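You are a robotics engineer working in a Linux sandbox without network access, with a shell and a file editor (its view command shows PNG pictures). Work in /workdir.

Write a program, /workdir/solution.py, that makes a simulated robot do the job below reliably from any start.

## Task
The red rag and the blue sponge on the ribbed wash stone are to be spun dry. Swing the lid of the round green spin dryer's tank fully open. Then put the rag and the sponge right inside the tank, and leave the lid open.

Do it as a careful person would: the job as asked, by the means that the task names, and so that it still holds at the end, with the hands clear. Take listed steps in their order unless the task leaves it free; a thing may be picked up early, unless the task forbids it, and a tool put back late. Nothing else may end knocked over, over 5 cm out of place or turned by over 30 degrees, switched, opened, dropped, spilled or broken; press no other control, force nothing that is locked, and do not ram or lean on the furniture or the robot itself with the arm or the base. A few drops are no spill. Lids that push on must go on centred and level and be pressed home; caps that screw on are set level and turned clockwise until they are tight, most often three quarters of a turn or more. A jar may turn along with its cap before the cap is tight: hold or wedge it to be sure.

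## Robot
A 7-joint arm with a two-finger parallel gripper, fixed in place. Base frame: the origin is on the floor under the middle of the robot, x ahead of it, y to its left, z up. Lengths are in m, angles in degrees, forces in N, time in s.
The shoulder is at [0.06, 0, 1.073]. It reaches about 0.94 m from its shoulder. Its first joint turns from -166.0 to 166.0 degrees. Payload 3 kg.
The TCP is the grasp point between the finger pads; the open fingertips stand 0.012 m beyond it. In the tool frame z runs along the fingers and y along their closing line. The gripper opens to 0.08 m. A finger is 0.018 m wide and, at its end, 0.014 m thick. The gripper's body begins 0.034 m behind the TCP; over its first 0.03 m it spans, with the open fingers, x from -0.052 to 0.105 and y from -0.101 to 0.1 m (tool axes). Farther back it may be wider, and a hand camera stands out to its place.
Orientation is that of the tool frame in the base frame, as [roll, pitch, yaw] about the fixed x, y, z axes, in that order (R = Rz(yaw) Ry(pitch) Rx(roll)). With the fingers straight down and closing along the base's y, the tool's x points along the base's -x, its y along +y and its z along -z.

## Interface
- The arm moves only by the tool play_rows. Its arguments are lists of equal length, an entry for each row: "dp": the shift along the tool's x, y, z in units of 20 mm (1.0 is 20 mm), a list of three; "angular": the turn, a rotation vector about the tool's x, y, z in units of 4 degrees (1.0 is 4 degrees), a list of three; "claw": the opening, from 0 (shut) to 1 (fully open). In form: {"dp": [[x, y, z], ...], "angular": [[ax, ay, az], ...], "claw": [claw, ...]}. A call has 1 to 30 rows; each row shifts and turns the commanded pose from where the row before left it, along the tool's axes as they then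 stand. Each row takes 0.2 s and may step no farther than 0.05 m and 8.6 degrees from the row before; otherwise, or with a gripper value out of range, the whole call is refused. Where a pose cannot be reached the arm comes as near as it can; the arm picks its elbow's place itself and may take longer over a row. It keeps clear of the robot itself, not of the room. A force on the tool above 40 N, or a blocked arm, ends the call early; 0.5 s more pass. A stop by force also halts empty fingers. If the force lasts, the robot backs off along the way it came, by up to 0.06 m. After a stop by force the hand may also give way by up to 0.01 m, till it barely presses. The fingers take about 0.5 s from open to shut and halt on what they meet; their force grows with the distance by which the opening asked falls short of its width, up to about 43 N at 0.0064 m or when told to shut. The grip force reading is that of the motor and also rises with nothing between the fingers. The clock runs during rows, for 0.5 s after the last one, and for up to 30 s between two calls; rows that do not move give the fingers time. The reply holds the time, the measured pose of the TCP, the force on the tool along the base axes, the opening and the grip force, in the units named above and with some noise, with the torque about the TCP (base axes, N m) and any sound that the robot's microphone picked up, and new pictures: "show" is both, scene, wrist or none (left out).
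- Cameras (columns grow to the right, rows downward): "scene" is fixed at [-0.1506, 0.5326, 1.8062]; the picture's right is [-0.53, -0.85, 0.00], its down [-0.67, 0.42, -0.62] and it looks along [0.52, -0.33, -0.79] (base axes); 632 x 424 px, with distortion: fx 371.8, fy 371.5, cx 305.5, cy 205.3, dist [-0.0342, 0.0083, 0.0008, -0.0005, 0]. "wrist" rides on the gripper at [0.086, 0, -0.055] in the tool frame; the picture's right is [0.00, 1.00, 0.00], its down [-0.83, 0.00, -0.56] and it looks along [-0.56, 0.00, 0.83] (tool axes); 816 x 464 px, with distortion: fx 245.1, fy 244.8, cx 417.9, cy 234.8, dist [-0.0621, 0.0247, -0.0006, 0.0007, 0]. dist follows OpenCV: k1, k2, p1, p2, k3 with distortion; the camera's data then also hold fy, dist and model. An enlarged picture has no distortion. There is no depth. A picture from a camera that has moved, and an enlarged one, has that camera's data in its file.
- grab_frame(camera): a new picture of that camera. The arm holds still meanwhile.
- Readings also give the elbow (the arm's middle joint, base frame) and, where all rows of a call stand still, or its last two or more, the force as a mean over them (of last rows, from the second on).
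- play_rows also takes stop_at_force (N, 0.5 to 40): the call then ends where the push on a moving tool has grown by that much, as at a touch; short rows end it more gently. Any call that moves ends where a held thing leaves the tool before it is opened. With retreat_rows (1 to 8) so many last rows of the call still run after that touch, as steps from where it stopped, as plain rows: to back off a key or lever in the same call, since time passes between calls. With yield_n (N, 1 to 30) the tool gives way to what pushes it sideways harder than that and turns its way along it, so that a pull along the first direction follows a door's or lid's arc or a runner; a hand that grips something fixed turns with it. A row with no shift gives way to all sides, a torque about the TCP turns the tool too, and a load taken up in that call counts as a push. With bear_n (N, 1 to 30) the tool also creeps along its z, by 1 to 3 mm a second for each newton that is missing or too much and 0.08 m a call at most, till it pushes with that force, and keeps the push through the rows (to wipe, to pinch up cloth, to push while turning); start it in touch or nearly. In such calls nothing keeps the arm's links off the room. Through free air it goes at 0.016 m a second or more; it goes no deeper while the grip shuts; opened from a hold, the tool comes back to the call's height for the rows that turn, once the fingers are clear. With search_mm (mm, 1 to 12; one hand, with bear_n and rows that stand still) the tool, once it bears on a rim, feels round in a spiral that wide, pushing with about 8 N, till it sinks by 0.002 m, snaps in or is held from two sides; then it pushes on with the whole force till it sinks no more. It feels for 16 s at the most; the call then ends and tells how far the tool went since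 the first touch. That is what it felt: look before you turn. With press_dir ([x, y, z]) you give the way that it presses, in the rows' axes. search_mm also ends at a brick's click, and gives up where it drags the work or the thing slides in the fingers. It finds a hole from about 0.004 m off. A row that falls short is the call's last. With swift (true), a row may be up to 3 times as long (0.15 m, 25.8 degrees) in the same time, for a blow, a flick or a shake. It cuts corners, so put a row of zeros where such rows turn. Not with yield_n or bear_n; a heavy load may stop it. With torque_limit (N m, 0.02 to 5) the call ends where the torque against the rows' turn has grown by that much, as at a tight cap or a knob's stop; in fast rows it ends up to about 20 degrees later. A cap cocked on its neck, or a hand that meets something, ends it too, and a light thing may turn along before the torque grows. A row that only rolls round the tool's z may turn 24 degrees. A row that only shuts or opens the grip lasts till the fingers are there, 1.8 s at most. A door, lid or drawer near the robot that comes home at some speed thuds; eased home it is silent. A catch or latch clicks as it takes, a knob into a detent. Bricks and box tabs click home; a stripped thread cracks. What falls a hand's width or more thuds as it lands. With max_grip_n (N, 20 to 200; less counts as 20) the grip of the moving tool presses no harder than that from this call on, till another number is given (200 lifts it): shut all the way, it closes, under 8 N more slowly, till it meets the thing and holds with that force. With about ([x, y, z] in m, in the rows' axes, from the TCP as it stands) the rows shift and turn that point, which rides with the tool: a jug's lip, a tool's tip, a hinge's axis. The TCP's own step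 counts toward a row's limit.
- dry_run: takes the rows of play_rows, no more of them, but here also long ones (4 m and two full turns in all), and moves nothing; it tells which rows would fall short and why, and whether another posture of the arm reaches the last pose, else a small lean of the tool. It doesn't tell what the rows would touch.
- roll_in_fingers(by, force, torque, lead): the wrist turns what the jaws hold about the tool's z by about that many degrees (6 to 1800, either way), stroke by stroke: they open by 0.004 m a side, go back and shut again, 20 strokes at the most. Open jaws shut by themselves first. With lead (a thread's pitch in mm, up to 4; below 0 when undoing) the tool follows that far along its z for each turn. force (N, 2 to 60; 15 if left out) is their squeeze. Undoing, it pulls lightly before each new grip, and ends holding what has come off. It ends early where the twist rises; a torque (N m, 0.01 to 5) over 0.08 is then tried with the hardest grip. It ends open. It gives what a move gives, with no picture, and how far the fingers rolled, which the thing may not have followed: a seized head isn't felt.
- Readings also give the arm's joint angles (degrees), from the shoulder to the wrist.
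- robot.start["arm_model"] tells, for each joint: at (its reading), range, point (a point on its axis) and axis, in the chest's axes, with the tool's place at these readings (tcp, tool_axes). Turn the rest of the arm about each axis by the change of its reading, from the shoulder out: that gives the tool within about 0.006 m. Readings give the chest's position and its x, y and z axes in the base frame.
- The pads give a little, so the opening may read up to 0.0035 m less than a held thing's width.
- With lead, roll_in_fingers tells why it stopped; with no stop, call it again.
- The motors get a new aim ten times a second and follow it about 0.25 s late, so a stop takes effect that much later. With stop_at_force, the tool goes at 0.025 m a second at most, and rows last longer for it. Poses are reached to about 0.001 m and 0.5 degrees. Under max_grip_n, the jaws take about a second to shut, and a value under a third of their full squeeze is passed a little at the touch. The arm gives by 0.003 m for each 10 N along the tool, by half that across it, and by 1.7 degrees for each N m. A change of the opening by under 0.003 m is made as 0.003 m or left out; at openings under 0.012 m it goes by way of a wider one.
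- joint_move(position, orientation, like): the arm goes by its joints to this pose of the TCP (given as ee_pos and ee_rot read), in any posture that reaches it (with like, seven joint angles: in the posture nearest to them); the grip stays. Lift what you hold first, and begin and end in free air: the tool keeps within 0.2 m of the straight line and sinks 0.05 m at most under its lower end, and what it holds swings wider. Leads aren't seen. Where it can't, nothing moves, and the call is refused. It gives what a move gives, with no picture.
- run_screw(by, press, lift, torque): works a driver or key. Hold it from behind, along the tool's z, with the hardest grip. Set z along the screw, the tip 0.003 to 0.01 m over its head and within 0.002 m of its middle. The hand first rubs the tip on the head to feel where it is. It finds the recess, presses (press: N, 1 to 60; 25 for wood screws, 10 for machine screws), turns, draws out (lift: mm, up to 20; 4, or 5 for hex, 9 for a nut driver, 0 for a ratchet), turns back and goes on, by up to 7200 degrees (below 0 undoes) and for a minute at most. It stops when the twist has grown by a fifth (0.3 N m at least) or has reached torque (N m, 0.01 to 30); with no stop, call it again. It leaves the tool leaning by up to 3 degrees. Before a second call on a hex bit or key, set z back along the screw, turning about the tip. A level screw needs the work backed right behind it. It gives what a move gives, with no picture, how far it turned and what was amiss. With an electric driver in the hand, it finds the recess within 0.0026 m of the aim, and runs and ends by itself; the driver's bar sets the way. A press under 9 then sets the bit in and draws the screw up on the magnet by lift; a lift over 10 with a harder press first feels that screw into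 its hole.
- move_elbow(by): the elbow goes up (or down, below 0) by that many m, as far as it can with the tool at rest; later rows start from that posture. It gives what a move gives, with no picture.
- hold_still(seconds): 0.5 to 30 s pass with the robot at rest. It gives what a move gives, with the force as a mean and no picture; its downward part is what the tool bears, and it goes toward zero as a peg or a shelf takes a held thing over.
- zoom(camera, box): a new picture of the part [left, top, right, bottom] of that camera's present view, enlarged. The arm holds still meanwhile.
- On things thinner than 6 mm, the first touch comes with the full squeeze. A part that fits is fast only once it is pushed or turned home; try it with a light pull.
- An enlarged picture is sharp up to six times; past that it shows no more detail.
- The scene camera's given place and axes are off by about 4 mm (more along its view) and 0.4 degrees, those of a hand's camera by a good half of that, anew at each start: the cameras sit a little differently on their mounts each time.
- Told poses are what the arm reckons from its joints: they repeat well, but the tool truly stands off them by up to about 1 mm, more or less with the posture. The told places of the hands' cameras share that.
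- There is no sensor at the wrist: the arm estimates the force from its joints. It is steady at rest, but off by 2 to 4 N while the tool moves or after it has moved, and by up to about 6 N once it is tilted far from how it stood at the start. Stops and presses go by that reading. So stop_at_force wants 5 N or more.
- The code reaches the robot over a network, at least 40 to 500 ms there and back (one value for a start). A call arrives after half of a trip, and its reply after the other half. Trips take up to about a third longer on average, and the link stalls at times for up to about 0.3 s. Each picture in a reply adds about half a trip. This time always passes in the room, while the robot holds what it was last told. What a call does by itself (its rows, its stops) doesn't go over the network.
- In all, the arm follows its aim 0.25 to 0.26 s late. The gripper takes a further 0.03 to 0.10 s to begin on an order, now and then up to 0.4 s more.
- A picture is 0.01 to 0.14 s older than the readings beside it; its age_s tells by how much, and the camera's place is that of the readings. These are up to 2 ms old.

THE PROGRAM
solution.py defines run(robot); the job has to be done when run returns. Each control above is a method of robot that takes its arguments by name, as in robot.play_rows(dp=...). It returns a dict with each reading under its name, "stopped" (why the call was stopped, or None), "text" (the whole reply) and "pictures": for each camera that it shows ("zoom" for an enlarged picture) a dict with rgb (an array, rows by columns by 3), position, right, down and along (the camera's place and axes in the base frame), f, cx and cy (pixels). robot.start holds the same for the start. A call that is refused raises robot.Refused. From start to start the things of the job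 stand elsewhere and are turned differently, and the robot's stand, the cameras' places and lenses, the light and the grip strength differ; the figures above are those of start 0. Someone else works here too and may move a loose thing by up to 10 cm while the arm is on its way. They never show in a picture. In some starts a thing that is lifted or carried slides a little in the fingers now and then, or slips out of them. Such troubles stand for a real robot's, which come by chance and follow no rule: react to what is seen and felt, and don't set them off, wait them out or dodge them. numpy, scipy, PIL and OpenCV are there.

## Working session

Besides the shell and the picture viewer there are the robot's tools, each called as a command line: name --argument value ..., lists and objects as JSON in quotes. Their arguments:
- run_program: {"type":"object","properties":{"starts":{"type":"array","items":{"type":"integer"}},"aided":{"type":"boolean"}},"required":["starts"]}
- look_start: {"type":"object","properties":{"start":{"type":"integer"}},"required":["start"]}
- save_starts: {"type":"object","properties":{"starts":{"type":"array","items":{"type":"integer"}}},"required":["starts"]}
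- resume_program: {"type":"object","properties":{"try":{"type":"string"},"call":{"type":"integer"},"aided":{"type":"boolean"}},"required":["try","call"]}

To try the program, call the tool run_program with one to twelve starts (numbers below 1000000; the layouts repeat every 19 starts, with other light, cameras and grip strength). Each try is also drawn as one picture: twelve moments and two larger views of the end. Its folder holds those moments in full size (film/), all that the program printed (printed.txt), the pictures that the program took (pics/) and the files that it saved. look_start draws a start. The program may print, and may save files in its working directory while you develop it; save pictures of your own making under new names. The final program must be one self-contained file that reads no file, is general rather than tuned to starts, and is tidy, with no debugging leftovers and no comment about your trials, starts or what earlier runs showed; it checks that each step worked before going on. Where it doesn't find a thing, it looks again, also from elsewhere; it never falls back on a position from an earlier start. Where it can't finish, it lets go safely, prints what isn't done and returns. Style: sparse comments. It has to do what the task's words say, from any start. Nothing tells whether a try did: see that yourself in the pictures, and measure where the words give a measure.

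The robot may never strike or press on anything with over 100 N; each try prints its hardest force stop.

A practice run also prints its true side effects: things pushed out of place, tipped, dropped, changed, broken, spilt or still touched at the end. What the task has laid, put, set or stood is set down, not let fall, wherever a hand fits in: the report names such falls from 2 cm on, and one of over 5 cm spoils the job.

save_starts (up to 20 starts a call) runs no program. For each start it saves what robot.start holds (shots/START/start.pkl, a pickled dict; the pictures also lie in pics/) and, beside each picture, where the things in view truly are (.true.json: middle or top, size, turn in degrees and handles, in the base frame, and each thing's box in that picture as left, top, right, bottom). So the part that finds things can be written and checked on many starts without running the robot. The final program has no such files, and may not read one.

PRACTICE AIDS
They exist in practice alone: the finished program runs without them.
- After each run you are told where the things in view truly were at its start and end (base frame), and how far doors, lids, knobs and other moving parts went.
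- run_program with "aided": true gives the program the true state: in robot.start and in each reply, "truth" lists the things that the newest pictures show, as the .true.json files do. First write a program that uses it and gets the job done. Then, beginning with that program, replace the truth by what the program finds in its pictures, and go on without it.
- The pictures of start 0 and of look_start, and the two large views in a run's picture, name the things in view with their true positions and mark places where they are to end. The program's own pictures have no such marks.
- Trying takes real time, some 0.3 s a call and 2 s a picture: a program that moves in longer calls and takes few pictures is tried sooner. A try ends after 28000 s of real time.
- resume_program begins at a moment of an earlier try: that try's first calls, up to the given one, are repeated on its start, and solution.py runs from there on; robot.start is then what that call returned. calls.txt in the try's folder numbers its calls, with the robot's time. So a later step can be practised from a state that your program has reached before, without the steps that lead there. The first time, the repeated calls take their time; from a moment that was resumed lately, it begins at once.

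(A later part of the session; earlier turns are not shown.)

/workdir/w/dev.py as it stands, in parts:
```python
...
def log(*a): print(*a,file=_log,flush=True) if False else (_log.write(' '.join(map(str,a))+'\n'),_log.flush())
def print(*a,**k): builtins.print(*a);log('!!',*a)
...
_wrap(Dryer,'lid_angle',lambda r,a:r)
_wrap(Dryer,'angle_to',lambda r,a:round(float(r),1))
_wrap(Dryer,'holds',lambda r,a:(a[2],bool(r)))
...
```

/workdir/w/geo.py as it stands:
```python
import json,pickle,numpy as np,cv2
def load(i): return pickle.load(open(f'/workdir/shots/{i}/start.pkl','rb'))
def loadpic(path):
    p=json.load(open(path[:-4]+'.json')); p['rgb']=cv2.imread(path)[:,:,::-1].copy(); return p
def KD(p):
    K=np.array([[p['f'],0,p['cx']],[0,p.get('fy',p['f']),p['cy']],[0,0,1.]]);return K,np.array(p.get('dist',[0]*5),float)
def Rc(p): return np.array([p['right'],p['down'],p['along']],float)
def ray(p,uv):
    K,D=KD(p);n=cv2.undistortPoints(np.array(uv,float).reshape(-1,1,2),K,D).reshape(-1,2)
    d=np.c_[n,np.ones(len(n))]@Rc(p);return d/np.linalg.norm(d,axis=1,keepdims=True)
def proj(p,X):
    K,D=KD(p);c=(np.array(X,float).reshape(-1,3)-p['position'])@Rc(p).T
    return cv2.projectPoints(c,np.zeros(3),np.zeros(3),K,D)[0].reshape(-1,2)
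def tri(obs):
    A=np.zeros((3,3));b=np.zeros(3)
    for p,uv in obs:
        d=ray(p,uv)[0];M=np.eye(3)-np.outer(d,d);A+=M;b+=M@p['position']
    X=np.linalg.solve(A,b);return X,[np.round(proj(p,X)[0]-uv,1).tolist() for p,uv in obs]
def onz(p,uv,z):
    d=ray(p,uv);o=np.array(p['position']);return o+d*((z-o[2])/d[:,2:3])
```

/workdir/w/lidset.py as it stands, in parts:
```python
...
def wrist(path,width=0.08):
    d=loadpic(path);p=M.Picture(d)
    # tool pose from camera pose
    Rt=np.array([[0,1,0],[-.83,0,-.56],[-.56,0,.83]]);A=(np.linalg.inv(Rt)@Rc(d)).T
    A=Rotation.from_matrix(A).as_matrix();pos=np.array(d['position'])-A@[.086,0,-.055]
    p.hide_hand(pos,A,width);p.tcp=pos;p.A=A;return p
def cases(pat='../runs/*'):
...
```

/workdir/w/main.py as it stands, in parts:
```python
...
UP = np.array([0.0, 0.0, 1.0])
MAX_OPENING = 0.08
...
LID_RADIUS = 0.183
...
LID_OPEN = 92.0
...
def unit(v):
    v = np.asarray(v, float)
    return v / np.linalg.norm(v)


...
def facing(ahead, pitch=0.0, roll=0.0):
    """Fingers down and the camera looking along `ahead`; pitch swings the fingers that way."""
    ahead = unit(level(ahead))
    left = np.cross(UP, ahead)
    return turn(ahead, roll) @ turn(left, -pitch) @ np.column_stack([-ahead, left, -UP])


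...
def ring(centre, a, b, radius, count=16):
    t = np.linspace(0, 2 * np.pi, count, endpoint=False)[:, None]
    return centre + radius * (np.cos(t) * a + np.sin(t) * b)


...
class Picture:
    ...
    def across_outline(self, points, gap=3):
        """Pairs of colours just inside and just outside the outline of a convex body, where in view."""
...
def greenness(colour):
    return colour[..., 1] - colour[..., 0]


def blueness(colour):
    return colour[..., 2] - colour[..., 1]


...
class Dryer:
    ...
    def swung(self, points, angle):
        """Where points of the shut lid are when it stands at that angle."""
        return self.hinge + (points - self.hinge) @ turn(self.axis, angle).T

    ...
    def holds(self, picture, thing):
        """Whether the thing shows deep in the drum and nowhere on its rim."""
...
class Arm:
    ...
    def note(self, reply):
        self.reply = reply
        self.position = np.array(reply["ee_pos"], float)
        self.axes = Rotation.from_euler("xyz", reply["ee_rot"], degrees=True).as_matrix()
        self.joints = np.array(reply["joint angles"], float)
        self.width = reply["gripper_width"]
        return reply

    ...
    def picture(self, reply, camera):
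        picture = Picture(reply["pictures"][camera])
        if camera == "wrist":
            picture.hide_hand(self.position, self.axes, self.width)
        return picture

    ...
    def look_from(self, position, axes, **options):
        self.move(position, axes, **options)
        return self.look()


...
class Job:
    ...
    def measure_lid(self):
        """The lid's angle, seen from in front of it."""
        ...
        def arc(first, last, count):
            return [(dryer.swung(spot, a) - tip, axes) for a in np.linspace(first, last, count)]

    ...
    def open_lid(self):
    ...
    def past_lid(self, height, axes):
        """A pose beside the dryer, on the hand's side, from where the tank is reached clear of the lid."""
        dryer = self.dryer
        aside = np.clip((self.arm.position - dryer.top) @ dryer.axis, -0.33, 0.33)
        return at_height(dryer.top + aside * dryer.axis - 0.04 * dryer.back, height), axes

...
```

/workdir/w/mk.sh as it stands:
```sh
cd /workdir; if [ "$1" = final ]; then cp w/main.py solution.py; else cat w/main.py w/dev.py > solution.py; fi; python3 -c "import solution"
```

```bash
cd /workdir && cat > w/ed.py <<'E'
class Ed:
    def __init__(s,p='/workdir/w/main.py'): s.p=p;s.s=open(p).read()
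    def rep(s,a,b):
        assert s.s.count(a)==1,(s.s.count(a),a)
        s.s=s.s.replace(a,b)
    def between(s,a,b,new):
        i=s.s.index(a);j=s.s.index(b,i) if b else len(s.s)
        s.s=s.s[:i]+new+s.s[j:]
    def save(s): open(s.p,'w').write(s.s)
E
cd w && python3 - <<'E'
from ed import Ed
e=Ed()
e.between('    def lid_angle(self, picture):','    def holds(self','''    def outline_fit(self, picture, angle):
        """How well the lid's outline at that angle follows the edge of something green."""
        faces = np.vstack([ring(c, self.back, self.axis, LID_RADIUS, 48) for c in (self.top, self.mouth)])
        inside, outside = picture.across_outline(self.swung(faces, angle))
        step = inside - outside
        contrast = np.linalg.norm([step[:, 1] / 3, greenness(step), blueness(step)], axis=0)
        return np.sum((greenness(inside) > 0.02) * contrast / (contrast + 0.08) - 0.45)

    def lid_angle(self, picture):
        fits = [self.outline_fit(picture, angle) for angle in range(int(LID_OPEN) + 5)]
        return float(np.argmax(fits)) if max(fits) > 60 else None

    def stands_open(self, picture):
        return max(self.outline_fit(picture, LID_OPEN + off) for off in (-4, -2, 0, 2)) > 40

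''')
e.rep('LID_OPEN - 10), LID_OPEN - 4, 14)','LID_OPEN - 10), LID_OPEN - 3.5, 14)')
e.rep('arc(reached, LID_OPEN + 5, 4)[1:], step=0.002','arc(reached, LID_OPEN + 4, 4)[1:], step=0.001')
e.between('    def in_tank(self, thing):','    def look_over','''    def look_in_tank(self, aside=0.0):
        arm, dryer = self.arm, self.dryer
        stand = dryer.mouth - 0.02 * dryer.back + aside * dryer.axis + 0.33 * UP
        via = [self.past_lid(max(stand[2], arm.position[2]), arm.axes)]
        return arm.look_from(stand, facing(dryer.back), via=via, opening=MAX_OPENING)

    def in_tank(self, thing):
        return any(self.dryer.holds(self.look_in_tank(aside), thing) for aside in (0.0, 0.06))

''')
e.rep('''        if self.measure_lid() < LID_OPEN - 6:
            self.open_lid()''','''        if not self.dryer.stands_open(self.look_in_tank()):
            self.open_lid()''')
e.save()
E
cat > t3.py <<'E'
from lidset import *
o=[]
for r,f,k,D in cases():
    if k=='tank':
        p=wrist(f);o.append(round(max(D.outline_fit(p,92+x) for x in (-4,-2,0,2))))
print(o)
E
python3 t3.py; cd ..; sed -i "s/^_wrap(Dryer,'angle_to'/_wrap(Dryer,'stands_open',lambda r,a:r)\n&/" w/dev.py; sh w/mk.sh; rm -f log.txt
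```

```text
[94, 93, 94, 92, 91, 92, 89, 90, 90, 96, 92, 96, 87, 87, 89, 93, 91, 92, 92, 92, 92, 94, 93, 94, 93, 93, 94, 92, 91, 91, 91, 89, 89, 97, 96, 81, 82, 93, 96]
```

run_program --starts '[112,113,114,115,116,117,118,119,120,121,122,123]'

```text
start 112: the program ran to its end; ended at 157 s after 77 calls; force stops 0; side effects: none; picture: runs/010_start112/film.png
truly, at the start (base frame, m): spin dryer lid middle [0.684, 0.09, 0.713], turned to -0.0 degrees (shut 0.0, open 92.0); sponge middle [0.212, 0.353, 0.825]; red rag middle [0.269, 0.554, 0.81], its own corners [[0.282, 0.379, 0.809], [0.439, 0.559, 0.811], [0.258, 0.72, 0.81], [0.101, 0.54, 0.812]], 100% lying open
truly, at the end (base frame, m): spin dryer lid middle [0.818, 0.224, 0.894], turned to 92.0 degrees (shut 0.0, open 92.0); sponge middle [0.69, 0.095, 0.494]; spin dryer drum top [0.686, 0.092, 0.462], turned -45.0 degrees; red rag middle [0.68, 0.079, 0.469], its own corners [[0.657, 0.087, 0.462], [0.739, 0.042, 0.461], [0.711, 0.028, 0.461], [0.645, 0.115, 0.461]], 25% lying open
truly, parts that move: spin dryer lid turns from 0 (shut) to 92 (open) degrees: -0 at the start, -0 to 92 on the way, 92 at the end; water heater gas valve turns from 0 (shut) to 90 (open) degrees: -0 at the start, -0 to -0 on the way, -0 at the end; spin dryer dial turns from 0 (shut) to 90 (open) degrees: -0 at the start, -0 to -0 on the way, -0 at the end
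Done.

start 113: the program ran to its end; ended at 167 s after 75 calls; force stops 0; side effects: none; picture: runs/010_start113/film.png
truly, at the start (base frame, m): spin dryer lid middle [0.684, 0.09, 0.713], turned to -0.0 degrees (shut 0.0, open 92.0); sponge middle [0.212, 0.353, 0.825]; red rag middle [0.268, 0.554, 0.81], its own corners [[0.282, 0.38, 0.809], [0.438, 0.559, 0.811], [0.258, 0.72, 0.81], [0.101, 0.54, 0.812]], 100% lying open
truly, at the end (base frame, m): spin dryer lid middle [0.818, 0.224, 0.894], turned to 92.0 degrees (shut 0.0, open 92.0); sponge middle [0.69, 0.097, 0.494]; spin dryer drum top [0.686, 0.092, 0.462], turned -45.0 degrees; red rag middle [0.678, 0.087, 0.47], its own corners [[0.641, 0.157, 0.461], [0.731, 0.045, 0.461], [0.699, 0.086, 0.461], [0.625, 0.1, 0.467]], 28% lying open
truly, parts that move: spin dryer lid turns from 0 (shut) to 92 (open) degrees: -0 at the start, -0 to 92 on the way, 92 at the end; water heater gas valve turns from 0 (shut) to 90 (open) degrees: -0 at the start, -0 to -0 on the way, -0 at the end; spin dryer dial turns from 0 (shut) to 90 (open) degrees: -0 at the start, -0 to -0 on the way, -0 at the end
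Done.

start 114: the program ran to its end; ended at 170 s after 78 calls; force stops 1, the hardest at 40 N; side effects: none; picture: runs/010_start114/film.png
truly, at the start (base frame, m): spin dryer lid middle [0.684, 0.09, 0.713], turned to -0.0 degrees (shut 0.0, open 92.0); sponge middle [0.212, 0.353, 0.825]; red rag middle [0.269, 0.554, 0.81], its own corners [[0.282, 0.379, 0.809], [0.439, 0.559, 0.811], [0.258, 0.72, 0.81], [0.101, 0.54, 0.812]], 100% lying open
truly, at the end (base frame, m): spin dryer lid middle [0.818, 0.224, 0.894], turned to 92.0 degrees (shut 0.0, open 92.0); sponge middle [0.686, 0.096, 0.49]; spin dryer drum top [0.686, 0.092, 0.462], turned -45.0 degrees; red rag middle [0.665, 0.066, 0.47], its own corners [[0.628, 0.138, 0.461], [0.731, 0.032, 0.461], [0.69, 0.07, 0.461], [0.615, 0.075, 0.468]], 26% lying open; spin dryer dial middle [0.52, -0.046, 0.63], turned to -0.0 degrees (shut 0.0, open 90.0)
truly, parts that move: spin dryer lid turns from 0 (shut) to 92 (open) degrees: -0 at the start, -0 to 92 on the way, 92 at the end; water heater gas valve turns from 0 (shut) to 90 (open) degrees: -0 at the start, -0 to -0 on the way, -0 at the end; spin dryer dial turns from 0 (shut) to 90 (open) degrees: -0 at the start, -0 to -0 on the way, -0 at the end
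Done.

start 115: the program ran to its end; ended at 175 s after 78 calls; force stops 0; side effects: none; picture: runs/010_start115/film.png
truly, at the start (base frame, m): spin dryer lid middle [0.684, 0.09, 0.713], turned to -0.0 degrees (shut 0.0, open 92.0); sponge middle [0.212, 0.353, 0.825]; red rag middle [0.268, 0.554, 0.81], its own corners [[0.282, 0.38, 0.809], [0.438, 0.559, 0.811], [0.258, 0.72, 0.81], [0.101, 0.54, 0.812]], 100% lying open
truly, at the end (base frame, m): spin dryer lid middle [0.818, 0.224, 0.894], turned to 92.0 degrees (shut 0.0, open 92.0); sponge middle [0.691, 0.1, 0.488]; spin dryer drum top [0.686, 0.092, 0.462], turned -45.0 degrees; red rag middle [0.662, 0.066, 0.473], its own corners [[0.589, 0.068, 0.463], [0.73, 0.026, 0.461], [0.677, 0.059, 0.461], [0.656, 0.17, 0.465]], 30% lying open; spin dryer dial middle [0.52, -0.046, 0.63], turned to -0.0 degrees (shut 0.0, open 90.0)
truly, parts that move: spin dryer lid turns from 0 (shut) to 92 (open) degrees: -0 at the start, -0 to 92 on the way, 92 at the end; water heater gas valve turns from 0 (shut) to 90 (open) degrees: -0 at the start, -0 to -0 on the way, -0 at the end; spin dryer dial turns from 0 (shut) to 90 (open) degrees: -0 at the start, -0 to -0 on the way, -0 at the end
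Done.

start 116: the program ran to its end; ended at 157 s after 76 calls; force stops 0; side effects: none; picture: runs/010_start116/film.png
truly, at the start (base frame, m): spin dryer lid middle [0.72, 0.055, 0.713], turned to -0.0 degrees (shut 0.0, open 92.0); sponge middle [0.247, 0.318, 0.825]; red rag middle [0.304, 0.519, 0.81], its own corners [[0.317, 0.344, 0.809], [0.474, 0.524, 0.811], [0.294, 0.684, 0.81], [0.137, 0.505, 0.812]], 100% lying open
truly, at the end (base frame, m): spin dryer lid middle [0.853, 0.189, 0.894], turned to 92.0 degrees (shut 0.0, open 92.0); sponge middle [0.719, 0.061, 0.484]; spin dryer drum top [0.721, 0.056, 0.462], turned -45.0 degrees; red rag middle [0.688, 0.021, 0.472], its own corners [[0.577, 0.042, 0.461], [0.68, -0.076, 0.464], [0.716, 0.003, 0.461], [0.666, 0.046, 0.462]], 32% lying open; water heater gas valve middle [0.901, -0.319, 0.9], turned to -0.0 degrees (shut 0.0, open 90.0)
truly, parts that move: spin dryer lid turns from 0 (shut) to 92 (open) degrees: -0 at the start, -0 to 92 on the way, 92 at the end; water heater gas valve turns from 0 (shut) to 90 (open) degrees: -0 at the start, -0 to -0 on the way, -0 at the end; spin dryer dial turns from 0 (shut) to 90 (open) degrees: -0 at the start, -0 to -0 on the way, -0 at the end
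Done.

start 117: the program ran to its end; ended at 165 s after 77 calls; force stops 0; side effects: none; picture: runs/010_start117/film.png
truly, at the start (base frame, m): spin dryer lid middle [0.72, 0.126, 0.713], turned to -0.0 degrees (shut 0.0, open 92.0); sponge middle [0.247, 0.389, 0.825]; red rag middle [0.304, 0.589, 0.81], its own corners [[0.317, 0.415, 0.809], [0.474, 0.595, 0.811], [0.294, 0.755, 0.81], [0.137, 0.576, 0.812]], 100% lying open
truly, at the end (base frame, m): spin dryer lid middle [0.853, 0.259, 0.894], turned to 92.0 degrees (shut 0.0, open 92.0); sponge middle [0.705, 0.116, 0.495]; spin dryer drum top [0.721, 0.127, 0.462], turned -45.0 degrees; red rag middle [0.711, 0.116, 0.469], its own corners [[0.608, 0.162, 0.461], [0.724, 0.079, 0.461], [0.787, 0.156, 0.462], [0.642, 0.11, 0.461]], 30% lying open; spin dryer dial middle [0.555, -0.011, 0.63], turned to -0.0 degrees (shut 0.0, open 90.0)
truly, parts that move: spin dryer lid turns from 0 (shut) to 92 (open) degrees: -0 at the start, -0 to 92 on the way, 92 at the end; water heater gas valve turns from 0 (shut) to 90 (open) degrees: -0 at the start, -0 to -0 on the way, -0 at the end; spin dryer dial turns from 0 (shut) to 90 (open) degrees: -0 at the start, -0 to -0 on the way, -0 at the end
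Done.

start 118: the program ran to its end; ended at 158 s after 77 calls; force stops 1, the hardest at 40 N; side effects: none; picture: runs/010_start118/film.png
truly, at the start (base frame, m): spin dryer lid middle [0.649, 0.126, 0.713], turned to -0.0 degrees (shut 0.0, open 92.0); sponge middle [0.177, 0.389, 0.825]; red rag middle [0.233, 0.589, 0.81], its own corners [[0.246, 0.415, 0.809], [0.403, 0.595, 0.811], [0.223, 0.755, 0.81], [0.066, 0.576, 0.812]], 100% lying open
truly, at the end (base frame, m): spin dryer lid middle [0.783, 0.259, 0.894], turned to 92.0 degrees (shut 0.0, open 92.0); sponge middle [0.653, 0.13, 0.483]; spin dryer drum top [0.651, 0.127, 0.462], turned -45.0 degrees; red rag middle [0.679, 0.175, 0.473], its own corners [[0.607, 0.268, 0.461], [0.717, 0.101, 0.463], [0.724, 0.104, 0.461], [0.642, 0.211, 0.467]], 24% lying open
truly, parts that move: spin dryer lid turns from 0 (shut) to 92 (open) degrees: -0 at the start, -0 to 92 on the way, 92 at the end; water heater gas valve turns from 0 (shut) to 90 (open) degrees: -0 at the start, -0 to -0 on the way, -0 at the end; spin dryer dial turns from 0 (shut) to 90 (open) degrees: -0 at the start, -0 to -0 on the way, -0 at the end
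Done.

start 119: the program ran to its end; ended at 154 s after 75 calls; force stops 0; side effects: none; picture: runs/010_start119/film.png
truly, at the start (base frame, m): spin dryer lid middle [0.684, 0.09, 0.713], turned to -0.0 degrees (shut 0.0, open 92.0); sponge middle [0.212, 0.353, 0.825]; red rag middle [0.268, 0.554, 0.81], its own corners [[0.282, 0.38, 0.809], [0.438, 0.559, 0.811], [0.258, 0.72, 0.81], [0.101, 0.54, 0.812]], 100% lying open
truly, at the end (base frame, m): spin dryer lid middle [0.818, 0.224, 0.894], turned to 92.0 degrees (shut 0.0, open 92.0); sponge middle [0.688, 0.095, 0.499]; spin dryer drum top [0.686, 0.092, 0.462], turned -45.0 degrees; red rag middle [0.682, 0.095, 0.47], its own corners [[0.603, 0.054, 0.462], [0.726, 0.027, 0.464], [0.694, 0.075, 0.461], [0.628, 0.123, 0.465]], 25% lying open; water heater gas valve middle [0.866, -0.284, 0.9], turned to -0.0 degrees (shut 0.0, open 90.0); spin dryer dial middle [0.52, -0.046, 0.63], turned to -0.0 degrees (shut 0.0, open 90.0)
truly, parts that move: spin dryer lid turns from 0 (shut) to 92 (open) degrees: -0 at the start, -0 to 92 on the way, 92 at the end; water heater gas valve turns from 0 (shut) to 90 (open) degrees: -0 at the start, -0 to -0 on the way, -0 at the end; spin dryer dial turns from 0 (shut) to 90 (open) degrees: -0 at the start, -0 to -0 on the way, -0 at the end
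Done.

start 120: the program ran to its end; ended at 177 s after 78 calls; force stops 0; side effects: none; picture: runs/010_start120/film.png
truly, at the start (base frame, m): spin dryer lid middle [0.684, 0.09, 0.713], turned to -0.0 degrees (shut 0.0, open 92.0); sponge middle [0.212, 0.353, 0.825]; red rag middle [0.268, 0.554, 0.81], its own corners [[0.282, 0.38, 0.809], [0.438, 0.559, 0.811], [0.258, 0.72, 0.81], [0.101, 0.54, 0.812]], 100% lying open
truly, at the end (base frame, m): spin dryer lid middle [0.818, 0.224, 0.894], turned to 92.0 degrees (shut 0.0, open 92.0); sponge middle [0.688, 0.1, 0.485]; spin dryer drum top [0.686, 0.092, 0.462], turned -45.0 degrees; red rag middle [0.662, 0.056, 0.472], its own corners [[0.566, 0.065, 0.461], [0.719, 0.025, 0.461], [0.683, 0.028, 0.465], [0.64, 0.099, 0.461]], 26% lying open
truly, parts that move: spin dryer lid turns from 0 (shut) to 92 (open) degrees: -0 at the start, -0 to 92 on the way, 92 at the end; water heater gas valve turns from 0 (shut) to 90 (open) degrees: -0 at the start, -0 to -0 on the way, -0 at the end; spin dryer dial turns from 0 (shut) to 90 (open) degrees: -0 at the start, -0 to -0 on the way, -0 at the end
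Done.

start 121: the program ran to its end; ended at 176 s after 77 calls; force stops 0; side effects: none; picture: runs/010_start121/film.png
truly, at the start (base frame, m): spin dryer lid middle [0.684, 0.09, 0.713], turned to -0.0 degrees (shut 0.0, open 92.0); sponge middle [0.212, 0.353, 0.825]; red rag middle [0.268, 0.554, 0.81], its own corners [[0.282, 0.38, 0.809], [0.438, 0.559, 0.811], [0.258, 0.72, 0.81], [0.101, 0.54, 0.812]], 100% lying open
truly, at the end (base frame, m): spin dryer lid middle [0.818, 0.224, 0.894], turned to 92.0 degrees (shut 0.0, open 92.0); sponge middle [0.69, 0.096, 0.488]; spin dryer drum top [0.686, 0.092, 0.462], turned -45.0 degrees; red rag middle [0.674, 0.071, 0.47], its own corners [[0.59, 0.038, 0.461], [0.71, 0.005, 0.461], [0.712, 0.095, 0.461], [0.637, 0.093, 0.464]], 32% lying open
truly, parts that move: spin dryer lid turns from 0 (shut) to 92 (open) degrees: -0 at the start, -0 to 92 on the way, 92 at the end; water heater gas valve turns from 0 (shut) to 90 (open) degrees: -0 at the start, -0 to -0 on the way, -0 at the end; spin dryer dial turns from 0 (shut) to 90 (open) degrees: -0 at the start, -0 to -0 on the way, -0 at the end
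Done.

start 122: the program ran to its end; ended at 157 s after 74 calls; force stops 0; side effects: none; picture: runs/010_start122/film.png
truly, at the start (base frame, m): spin dryer lid middle [0.649, 0.126, 0.713], turned to -0.0 degrees (shut 0.0, open 92.0); sponge middle [0.177, 0.389, 0.825]; red rag middle [0.233, 0.589, 0.81], its own corners [[0.246, 0.415, 0.809], [0.403, 0.595, 0.811], [0.223, 0.755, 0.81], [0.066, 0.576, 0.812]], 100% lying open
truly, at the end (base frame, m): spin dryer lid middle [0.783, 0.259, 0.894], turned to 92.0 degrees (shut 0.0, open 92.0); sponge middle [0.641, 0.123, 0.494]; spin dryer drum top [0.651, 0.127, 0.462], turned -45.0 degrees; red rag middle [0.655, 0.132, 0.47], its own corners [[0.597, 0.084, 0.462], [0.69, 0.071, 0.461], [0.665, 0.138, 0.462], [0.627, 0.161, 0.461]], 30% lying open; water heater gas valve middle [0.83, -0.248, 0.9], turned to -0.0 degrees (shut 0.0, open 90.0); spin dryer dial middle [0.484, -0.011, 0.63], turned to -0.0 degrees (shut 0.0, open 90.0)
truly, parts that move: spin dryer lid turns from 0 (shut) to 92 (open) degrees: -0 at the start, -0 to 92 on the way, 92 at the end; water heater gas valve turns from 0 (shut) to 90 (open) degrees: -0 at the start, -0 to -0 on the way, -0 at the end; spin dryer dial turns from 0 (shut) to 90 (open) degrees: -0 at the start, -0 to -0 on the way, -0 at the end
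Done.

start 123: the program ran to its end; ended at 177 s after 77 calls; force stops 0; side effects: none; picture: runs/010_start123/film.png
truly, at the start (base frame, m): spin dryer lid middle [0.684, 0.09, 0.713], turned to -0.0 degrees (shut 0.0, open 92.0); sponge middle [0.212, 0.353, 0.825]; red rag middle [0.268, 0.554, 0.81], its own corners [[0.282, 0.38, 0.809], [0.438, 0.559, 0.811], [0.258, 0.72, 0.81], [0.101, 0.54, 0.812]], 100% lying open
truly, at the end (base frame, m): spin dryer lid middle [0.818, 0.224, 0.894], turned to 92.0 degrees (shut 0.0, open 92.0); sponge middle [0.692, 0.095, 0.495]; spin dryer drum top [0.686, 0.092, 0.462], turned -45.0 degrees; red rag middle [0.688, 0.087, 0.469], its own corners [[0.64, 0.163, 0.466], [0.716, -0.033, 0.464], [0.718, 0.086, 0.461], [0.65, 0.124, 0.461]], 32% lying open; water heater gas valve middle [0.866, -0.284, 0.9], turned to -0.0 degrees (shut 0.0, open 90.0); spin dryer dial middle [0.52, -0.046, 0.63], turned to -0.0 degrees (shut 0.0, open 90.0)
truly, parts that move: spin dryer lid turns from 0 (shut) to 92 (open) degrees: -0 at the start, -0 to 92 on the way, 92 at the end; water heater gas valve turns from 0 (shut) to 90 (open) degrees: -0 at the start, -0 to -0 on the way, -0 at the end; spin dryer dial turns from 0 (shut) to 90 (open) degrees: -0 at the start, -0 to -0 on the way, -0 at the end
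Done.
```

```bash
cd /workdir && cat > w/sum.sh <<'E'
for r in runs/$1_*; do echo "== $r $(grep -E 'lid_angle|angle_to' $r/log.txt | awk '{printf "%s ",$3}') | $(grep -E '^# (intersect|fit_sponge)' $r/log.txt | sed -E 's/.*\(\[([0-9.]*), ([0-9.]*).*/\1,\2/' | awk -F, '{printf "%d,%d ",$1*1000,$2*1000}')"; grep -E "!!|passed its limit|left the tool|SOUND|blocked|short" $r/log.txt | grep -v Done | sed -E 's/ q\[[^]]*\]//; s/ +/ /g' | cut -c1-170; done
E
sh w/sum.sh 010; grep -B4 -A1 "passed its limit" runs/010_start114/log.txt runs/010_start118/log.txt | cut -c24-200
```

```text
== runs/010_start112 54.0 88.5 91.3 94.0  | 270,554 214,353 270,555 214,354 212,353 208,353 
== runs/010_start113 54.0 88.5 91.5 92.0  | 265,550 210,349 266,551 210,350 209,349 210,355 
== runs/010_start114 54.0 88.5 91.8 95.0  | 265,551 209,350 265,552 209,351 208,351 210,353 
 15.9 touch<find_dryer p[0.584, -0.007, 0.734] r[-180, 0, 135] F[0.4, 2.2, -1.3] w0.0400 g0.1 in row 21: the force on the tool passed its limit at 4
== runs/010_start115 54.0 88.4 91.4 94.0  | 262,553 206,352 262,554 207,353 206,352 209,358 
== runs/010_start116 54.0 88.4 91.3 92.0  | 303,517 247,316 303,517 247,316 244,316 246,323 
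== runs/010_start117 54.0 88.4 91.5 94.0  | 303,586 248,385 304,587 248,386 247,387 247,387 
== runs/010_start118 55.0 88.6 91.0 93.0  | 235,590 179,389 235,592 178,391 177,391 178,389 
 37.8 push_lid<open_lid p[0.769, 0.244, 1.054] r[180, 43, -135] F[0.8, 1.6, 1.8] w0.0000 g0.1 in row 17: the force on the tool passed its limit at 4
== runs/010_start119 55.0 88.6 91.5 91.0  | 268,551 211,350 268,553 211,351 209,350 210,355 
== runs/010_start120 54.0 88.3 91.4 92.0  | 267,554 211,352 267,553 211,352 210,352 208,355 
== runs/010_start121 54.0 88.4 91.6 93.0  | 268,549 212,349 268,550 212,349 210,348 209,353 
== runs/010_start122 53.0 88.4 92.6 92.0  | 232,583 176,382 232,584 175,383 175,383 171,393 
== runs/010_start123 54.0 88.5 91.4 93.0  | 272,553 216,352 272,556 215,353 213,353 211,350 
xt-  7.9 find_dryer<open_lid      p[0.583, -0.009, 0.883] r[-180, 0, 134] F[0.9, 0.2, 0.7] w0.0800 g0.1 q[23, 14, -23, 133, 9, 35, 38] 
xt-  9.6 straighten<find_dryer    p[0.583, -0.008, 0.883] r[-180, 0, 135] F[1.1, 0.5, -0.4] w0.0800 g0.1 q[0, 13, -1, 133, 0, 34, 45] 
xt-# find_handle ([0.584, -0.0066, 0.754], 44.93)
xt- 11.2 find_dryer<open_lid      p[0.584, -0.007, 0.789] r[-180, 0, 135] F[0.5, 0.9, -1.0] w0.0400 g0.1 q[0, 26, -1, 131, 0, 22, 45] 
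xt: 15.9 touch<find_dryer         p[0.584, -0.007, 0.734] r[-180, 0, 135] F[0.4, 2.2, -1.3] w0.0400 g0.1 q[-1, 35, 0, 129, 1, 17, 44] in row 21: the force on the tool passed its
xt- 17.1 touch<find_dryer         p[0.584, -0.007, 0.734] r[-180, 0, 135] F[0.5, 1.0, -0.3] w0.0400 g0.0 q[0, 35, 0, 129, 1, 17, 44] in row 3: the force on the tool changed by a

xt-# lid_angle 55.0
xt- 30.8 push_lid<open_lid        p[0.607, 0.083, 0.96] r[180, 43, -136] F[-0.3, -0.4, 3.2] w0.0000 g24.1 q[59, 7, -52, 136, 89, 29, -114] 
xt- 34.0 push_lid<open_lid        p[0.758, 0.235, 1.052] r[180, 43, -135] F[-1.4, -1.6, 1.2] w0.0000 g24.5 q[57, 29, -46, 101, 74, 37, -78] 
xt-# angle_to 88.6
xt: 37.8 push_lid<open_lid        p[0.769, 0.244, 1.054] r[180, 43, -135] F[0.8, 1.6, 1.8] w0.0000 g0.1 q[56, 31, -46, 98, 75, 37, -77] in row 17: the force on the tool passed i
xt-# angle_to 91.0
```

```bash
cd /workdir && sed -n 14,22p runs/010_start118/calls.txt; cat w/main.py > solution.py; cat >> solution.py <<'E'

def run(robot):
    a=Arm(robot);a.opening=0.0
    b=unit([1,1,0]);p0=a.position.copy()
    def show(t): print(t,round((a.position-p0)@b*1000,1),round((a.position-p0)[2]*1000,1),a.reply['contact_force'],a.reply['ft_torque'],a.reply['stopped'])
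    d=(a.axes.T@b)
    def step(mm,n=1,**k): a.note(robot.play_rows(dp=[(d*mm/20).tolist()]*n,angular=[[0,0,0]]*n,claw=[0]*n,**k))
    step(1,9);show(9)
    for i in range(10):
        step(1);show(10+i)
        if a.reply['stopped']: break
    print(a.reply['text'])
E
```

```text
14 24.1 s play_rows
15 28.8 s play_rows
16 28.9 s grab_frame
17 30.8 s play_rows
18 34.0 s play_rows
19 37.8 s play_rows
20 39.4 s play_rows
21 41.7 s play_rows
22 42.0 s grab_frame
```

resume_program --try "010_start118" --call 18

```text
start 118: the program ran to its end; ended at 44 s after 11 calls; force stops 0; side effects: spin dryer lid is still touched; picture: runs/011_start118/film.png
truly, at the start (base frame, m): spin dryer lid middle [0.649, 0.126, 0.713], turned to -0.0 degrees (shut 0.0, open 92.0); sponge middle [0.177, 0.389, 0.825]; red rag middle [0.233, 0.589, 0.81], its own corners [[0.246, 0.415, 0.809], [0.403, 0.595, 0.811], [0.223, 0.755, 0.81], [0.066, 0.576, 0.812]], 100% lying open
truly, at the end (base frame, m): spin dryer lid middle [0.783, 0.259, 0.894], turned to 92.0 degrees (shut 0.0, open 92.0); sponge middle [0.177, 0.389, 0.825]; red rag middle [0.233, 0.589, 0.81], its own corners [[0.246, 0.415, 0.809], [0.403, 0.595, 0.811], [0.223, 0.755, 0.81], [0.066, 0.576, 0.812]], 100% lying open
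truly, parts that move: spin dryer lid turns from 0 (shut) to 92 (open) degrees: -0 at the start, -0 to 92 on the way, 92 at the end; water heater gas valve turns from 0 (shut) to 90 (open) degrees: -0 at the start, -0 to -0 on the way, -0 at the end; spin dryer dial turns from 0 (shut) to 90 (open) degrees: -0 at the start, -0 to -0 on the way, -0 at the end
9 8.3 -0.5 [-2.0, -2.4, 0.8] [0.08, -0.09, -0.19] None
10 8.8 -0.5 [-2.5, -2.6, 0.5] [0.06, -0.08, -0.16] None
11 10.3 -0.4 [-2.5, -2.3, 2.1] [0.16, 0.04, -0.23] None
12 11.7 -0.8 [-3.3, -3.1, 1.2] [0.15, -0.11, -0.14] None
13 12.0 -0.8 [-3.3, -3.1, 0.7] [0.13, -0.11, -0.14] None
14 13.0 -0.7 [-2.5, -2.9, 1.0] [0.18, -0.18, -0.14] None
15 14.4 -0.8 [-3.0, -3.1, 1.4] [0.26, -0.09, -0.2] None
16 14.4 -0.8 [-3.9, -3.3, 2.7] [0.25, -0.07, -0.18] None
17 14.4 -0.8 [-6.8, -5.0, 2.9] [0.25, -0.06, -0.14] None
18 14.5 -0.8 [-9.6, -6.6, 2.9] [0.25, -0.08, -0.16] None
19 14.5 -0.8 [-12.5, -8.1, 2.9] [0.23, -0.08, -0.13] None
clock: 44.3
ee_pos: [0.7687, 0.2451, 1.0513]
ee_rot: [179.8, 42.6, -134.9]
contact_force: [-12.5, -8.1, 2.9]
ft_torque: [0.23, -0.08, -0.13]
gripper_width: 0.0
finger_force: 24.2
joint angles: [56.1, 31.7, -45.6, 98.2, 74.4, 37.9, -76.7]
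elbow: [0.2291, 0.1459, 1.3111]
joints allow a turn about the tool's z of: [190.0, -130.0]
chest position: [-0.0006, -0.0004, 1.0729]
chest axes: [[1.0, 0.0, 0.0004], [0.0, 1.0, 0.0002], [-0.0004, -0.0002, 1.0]]
```

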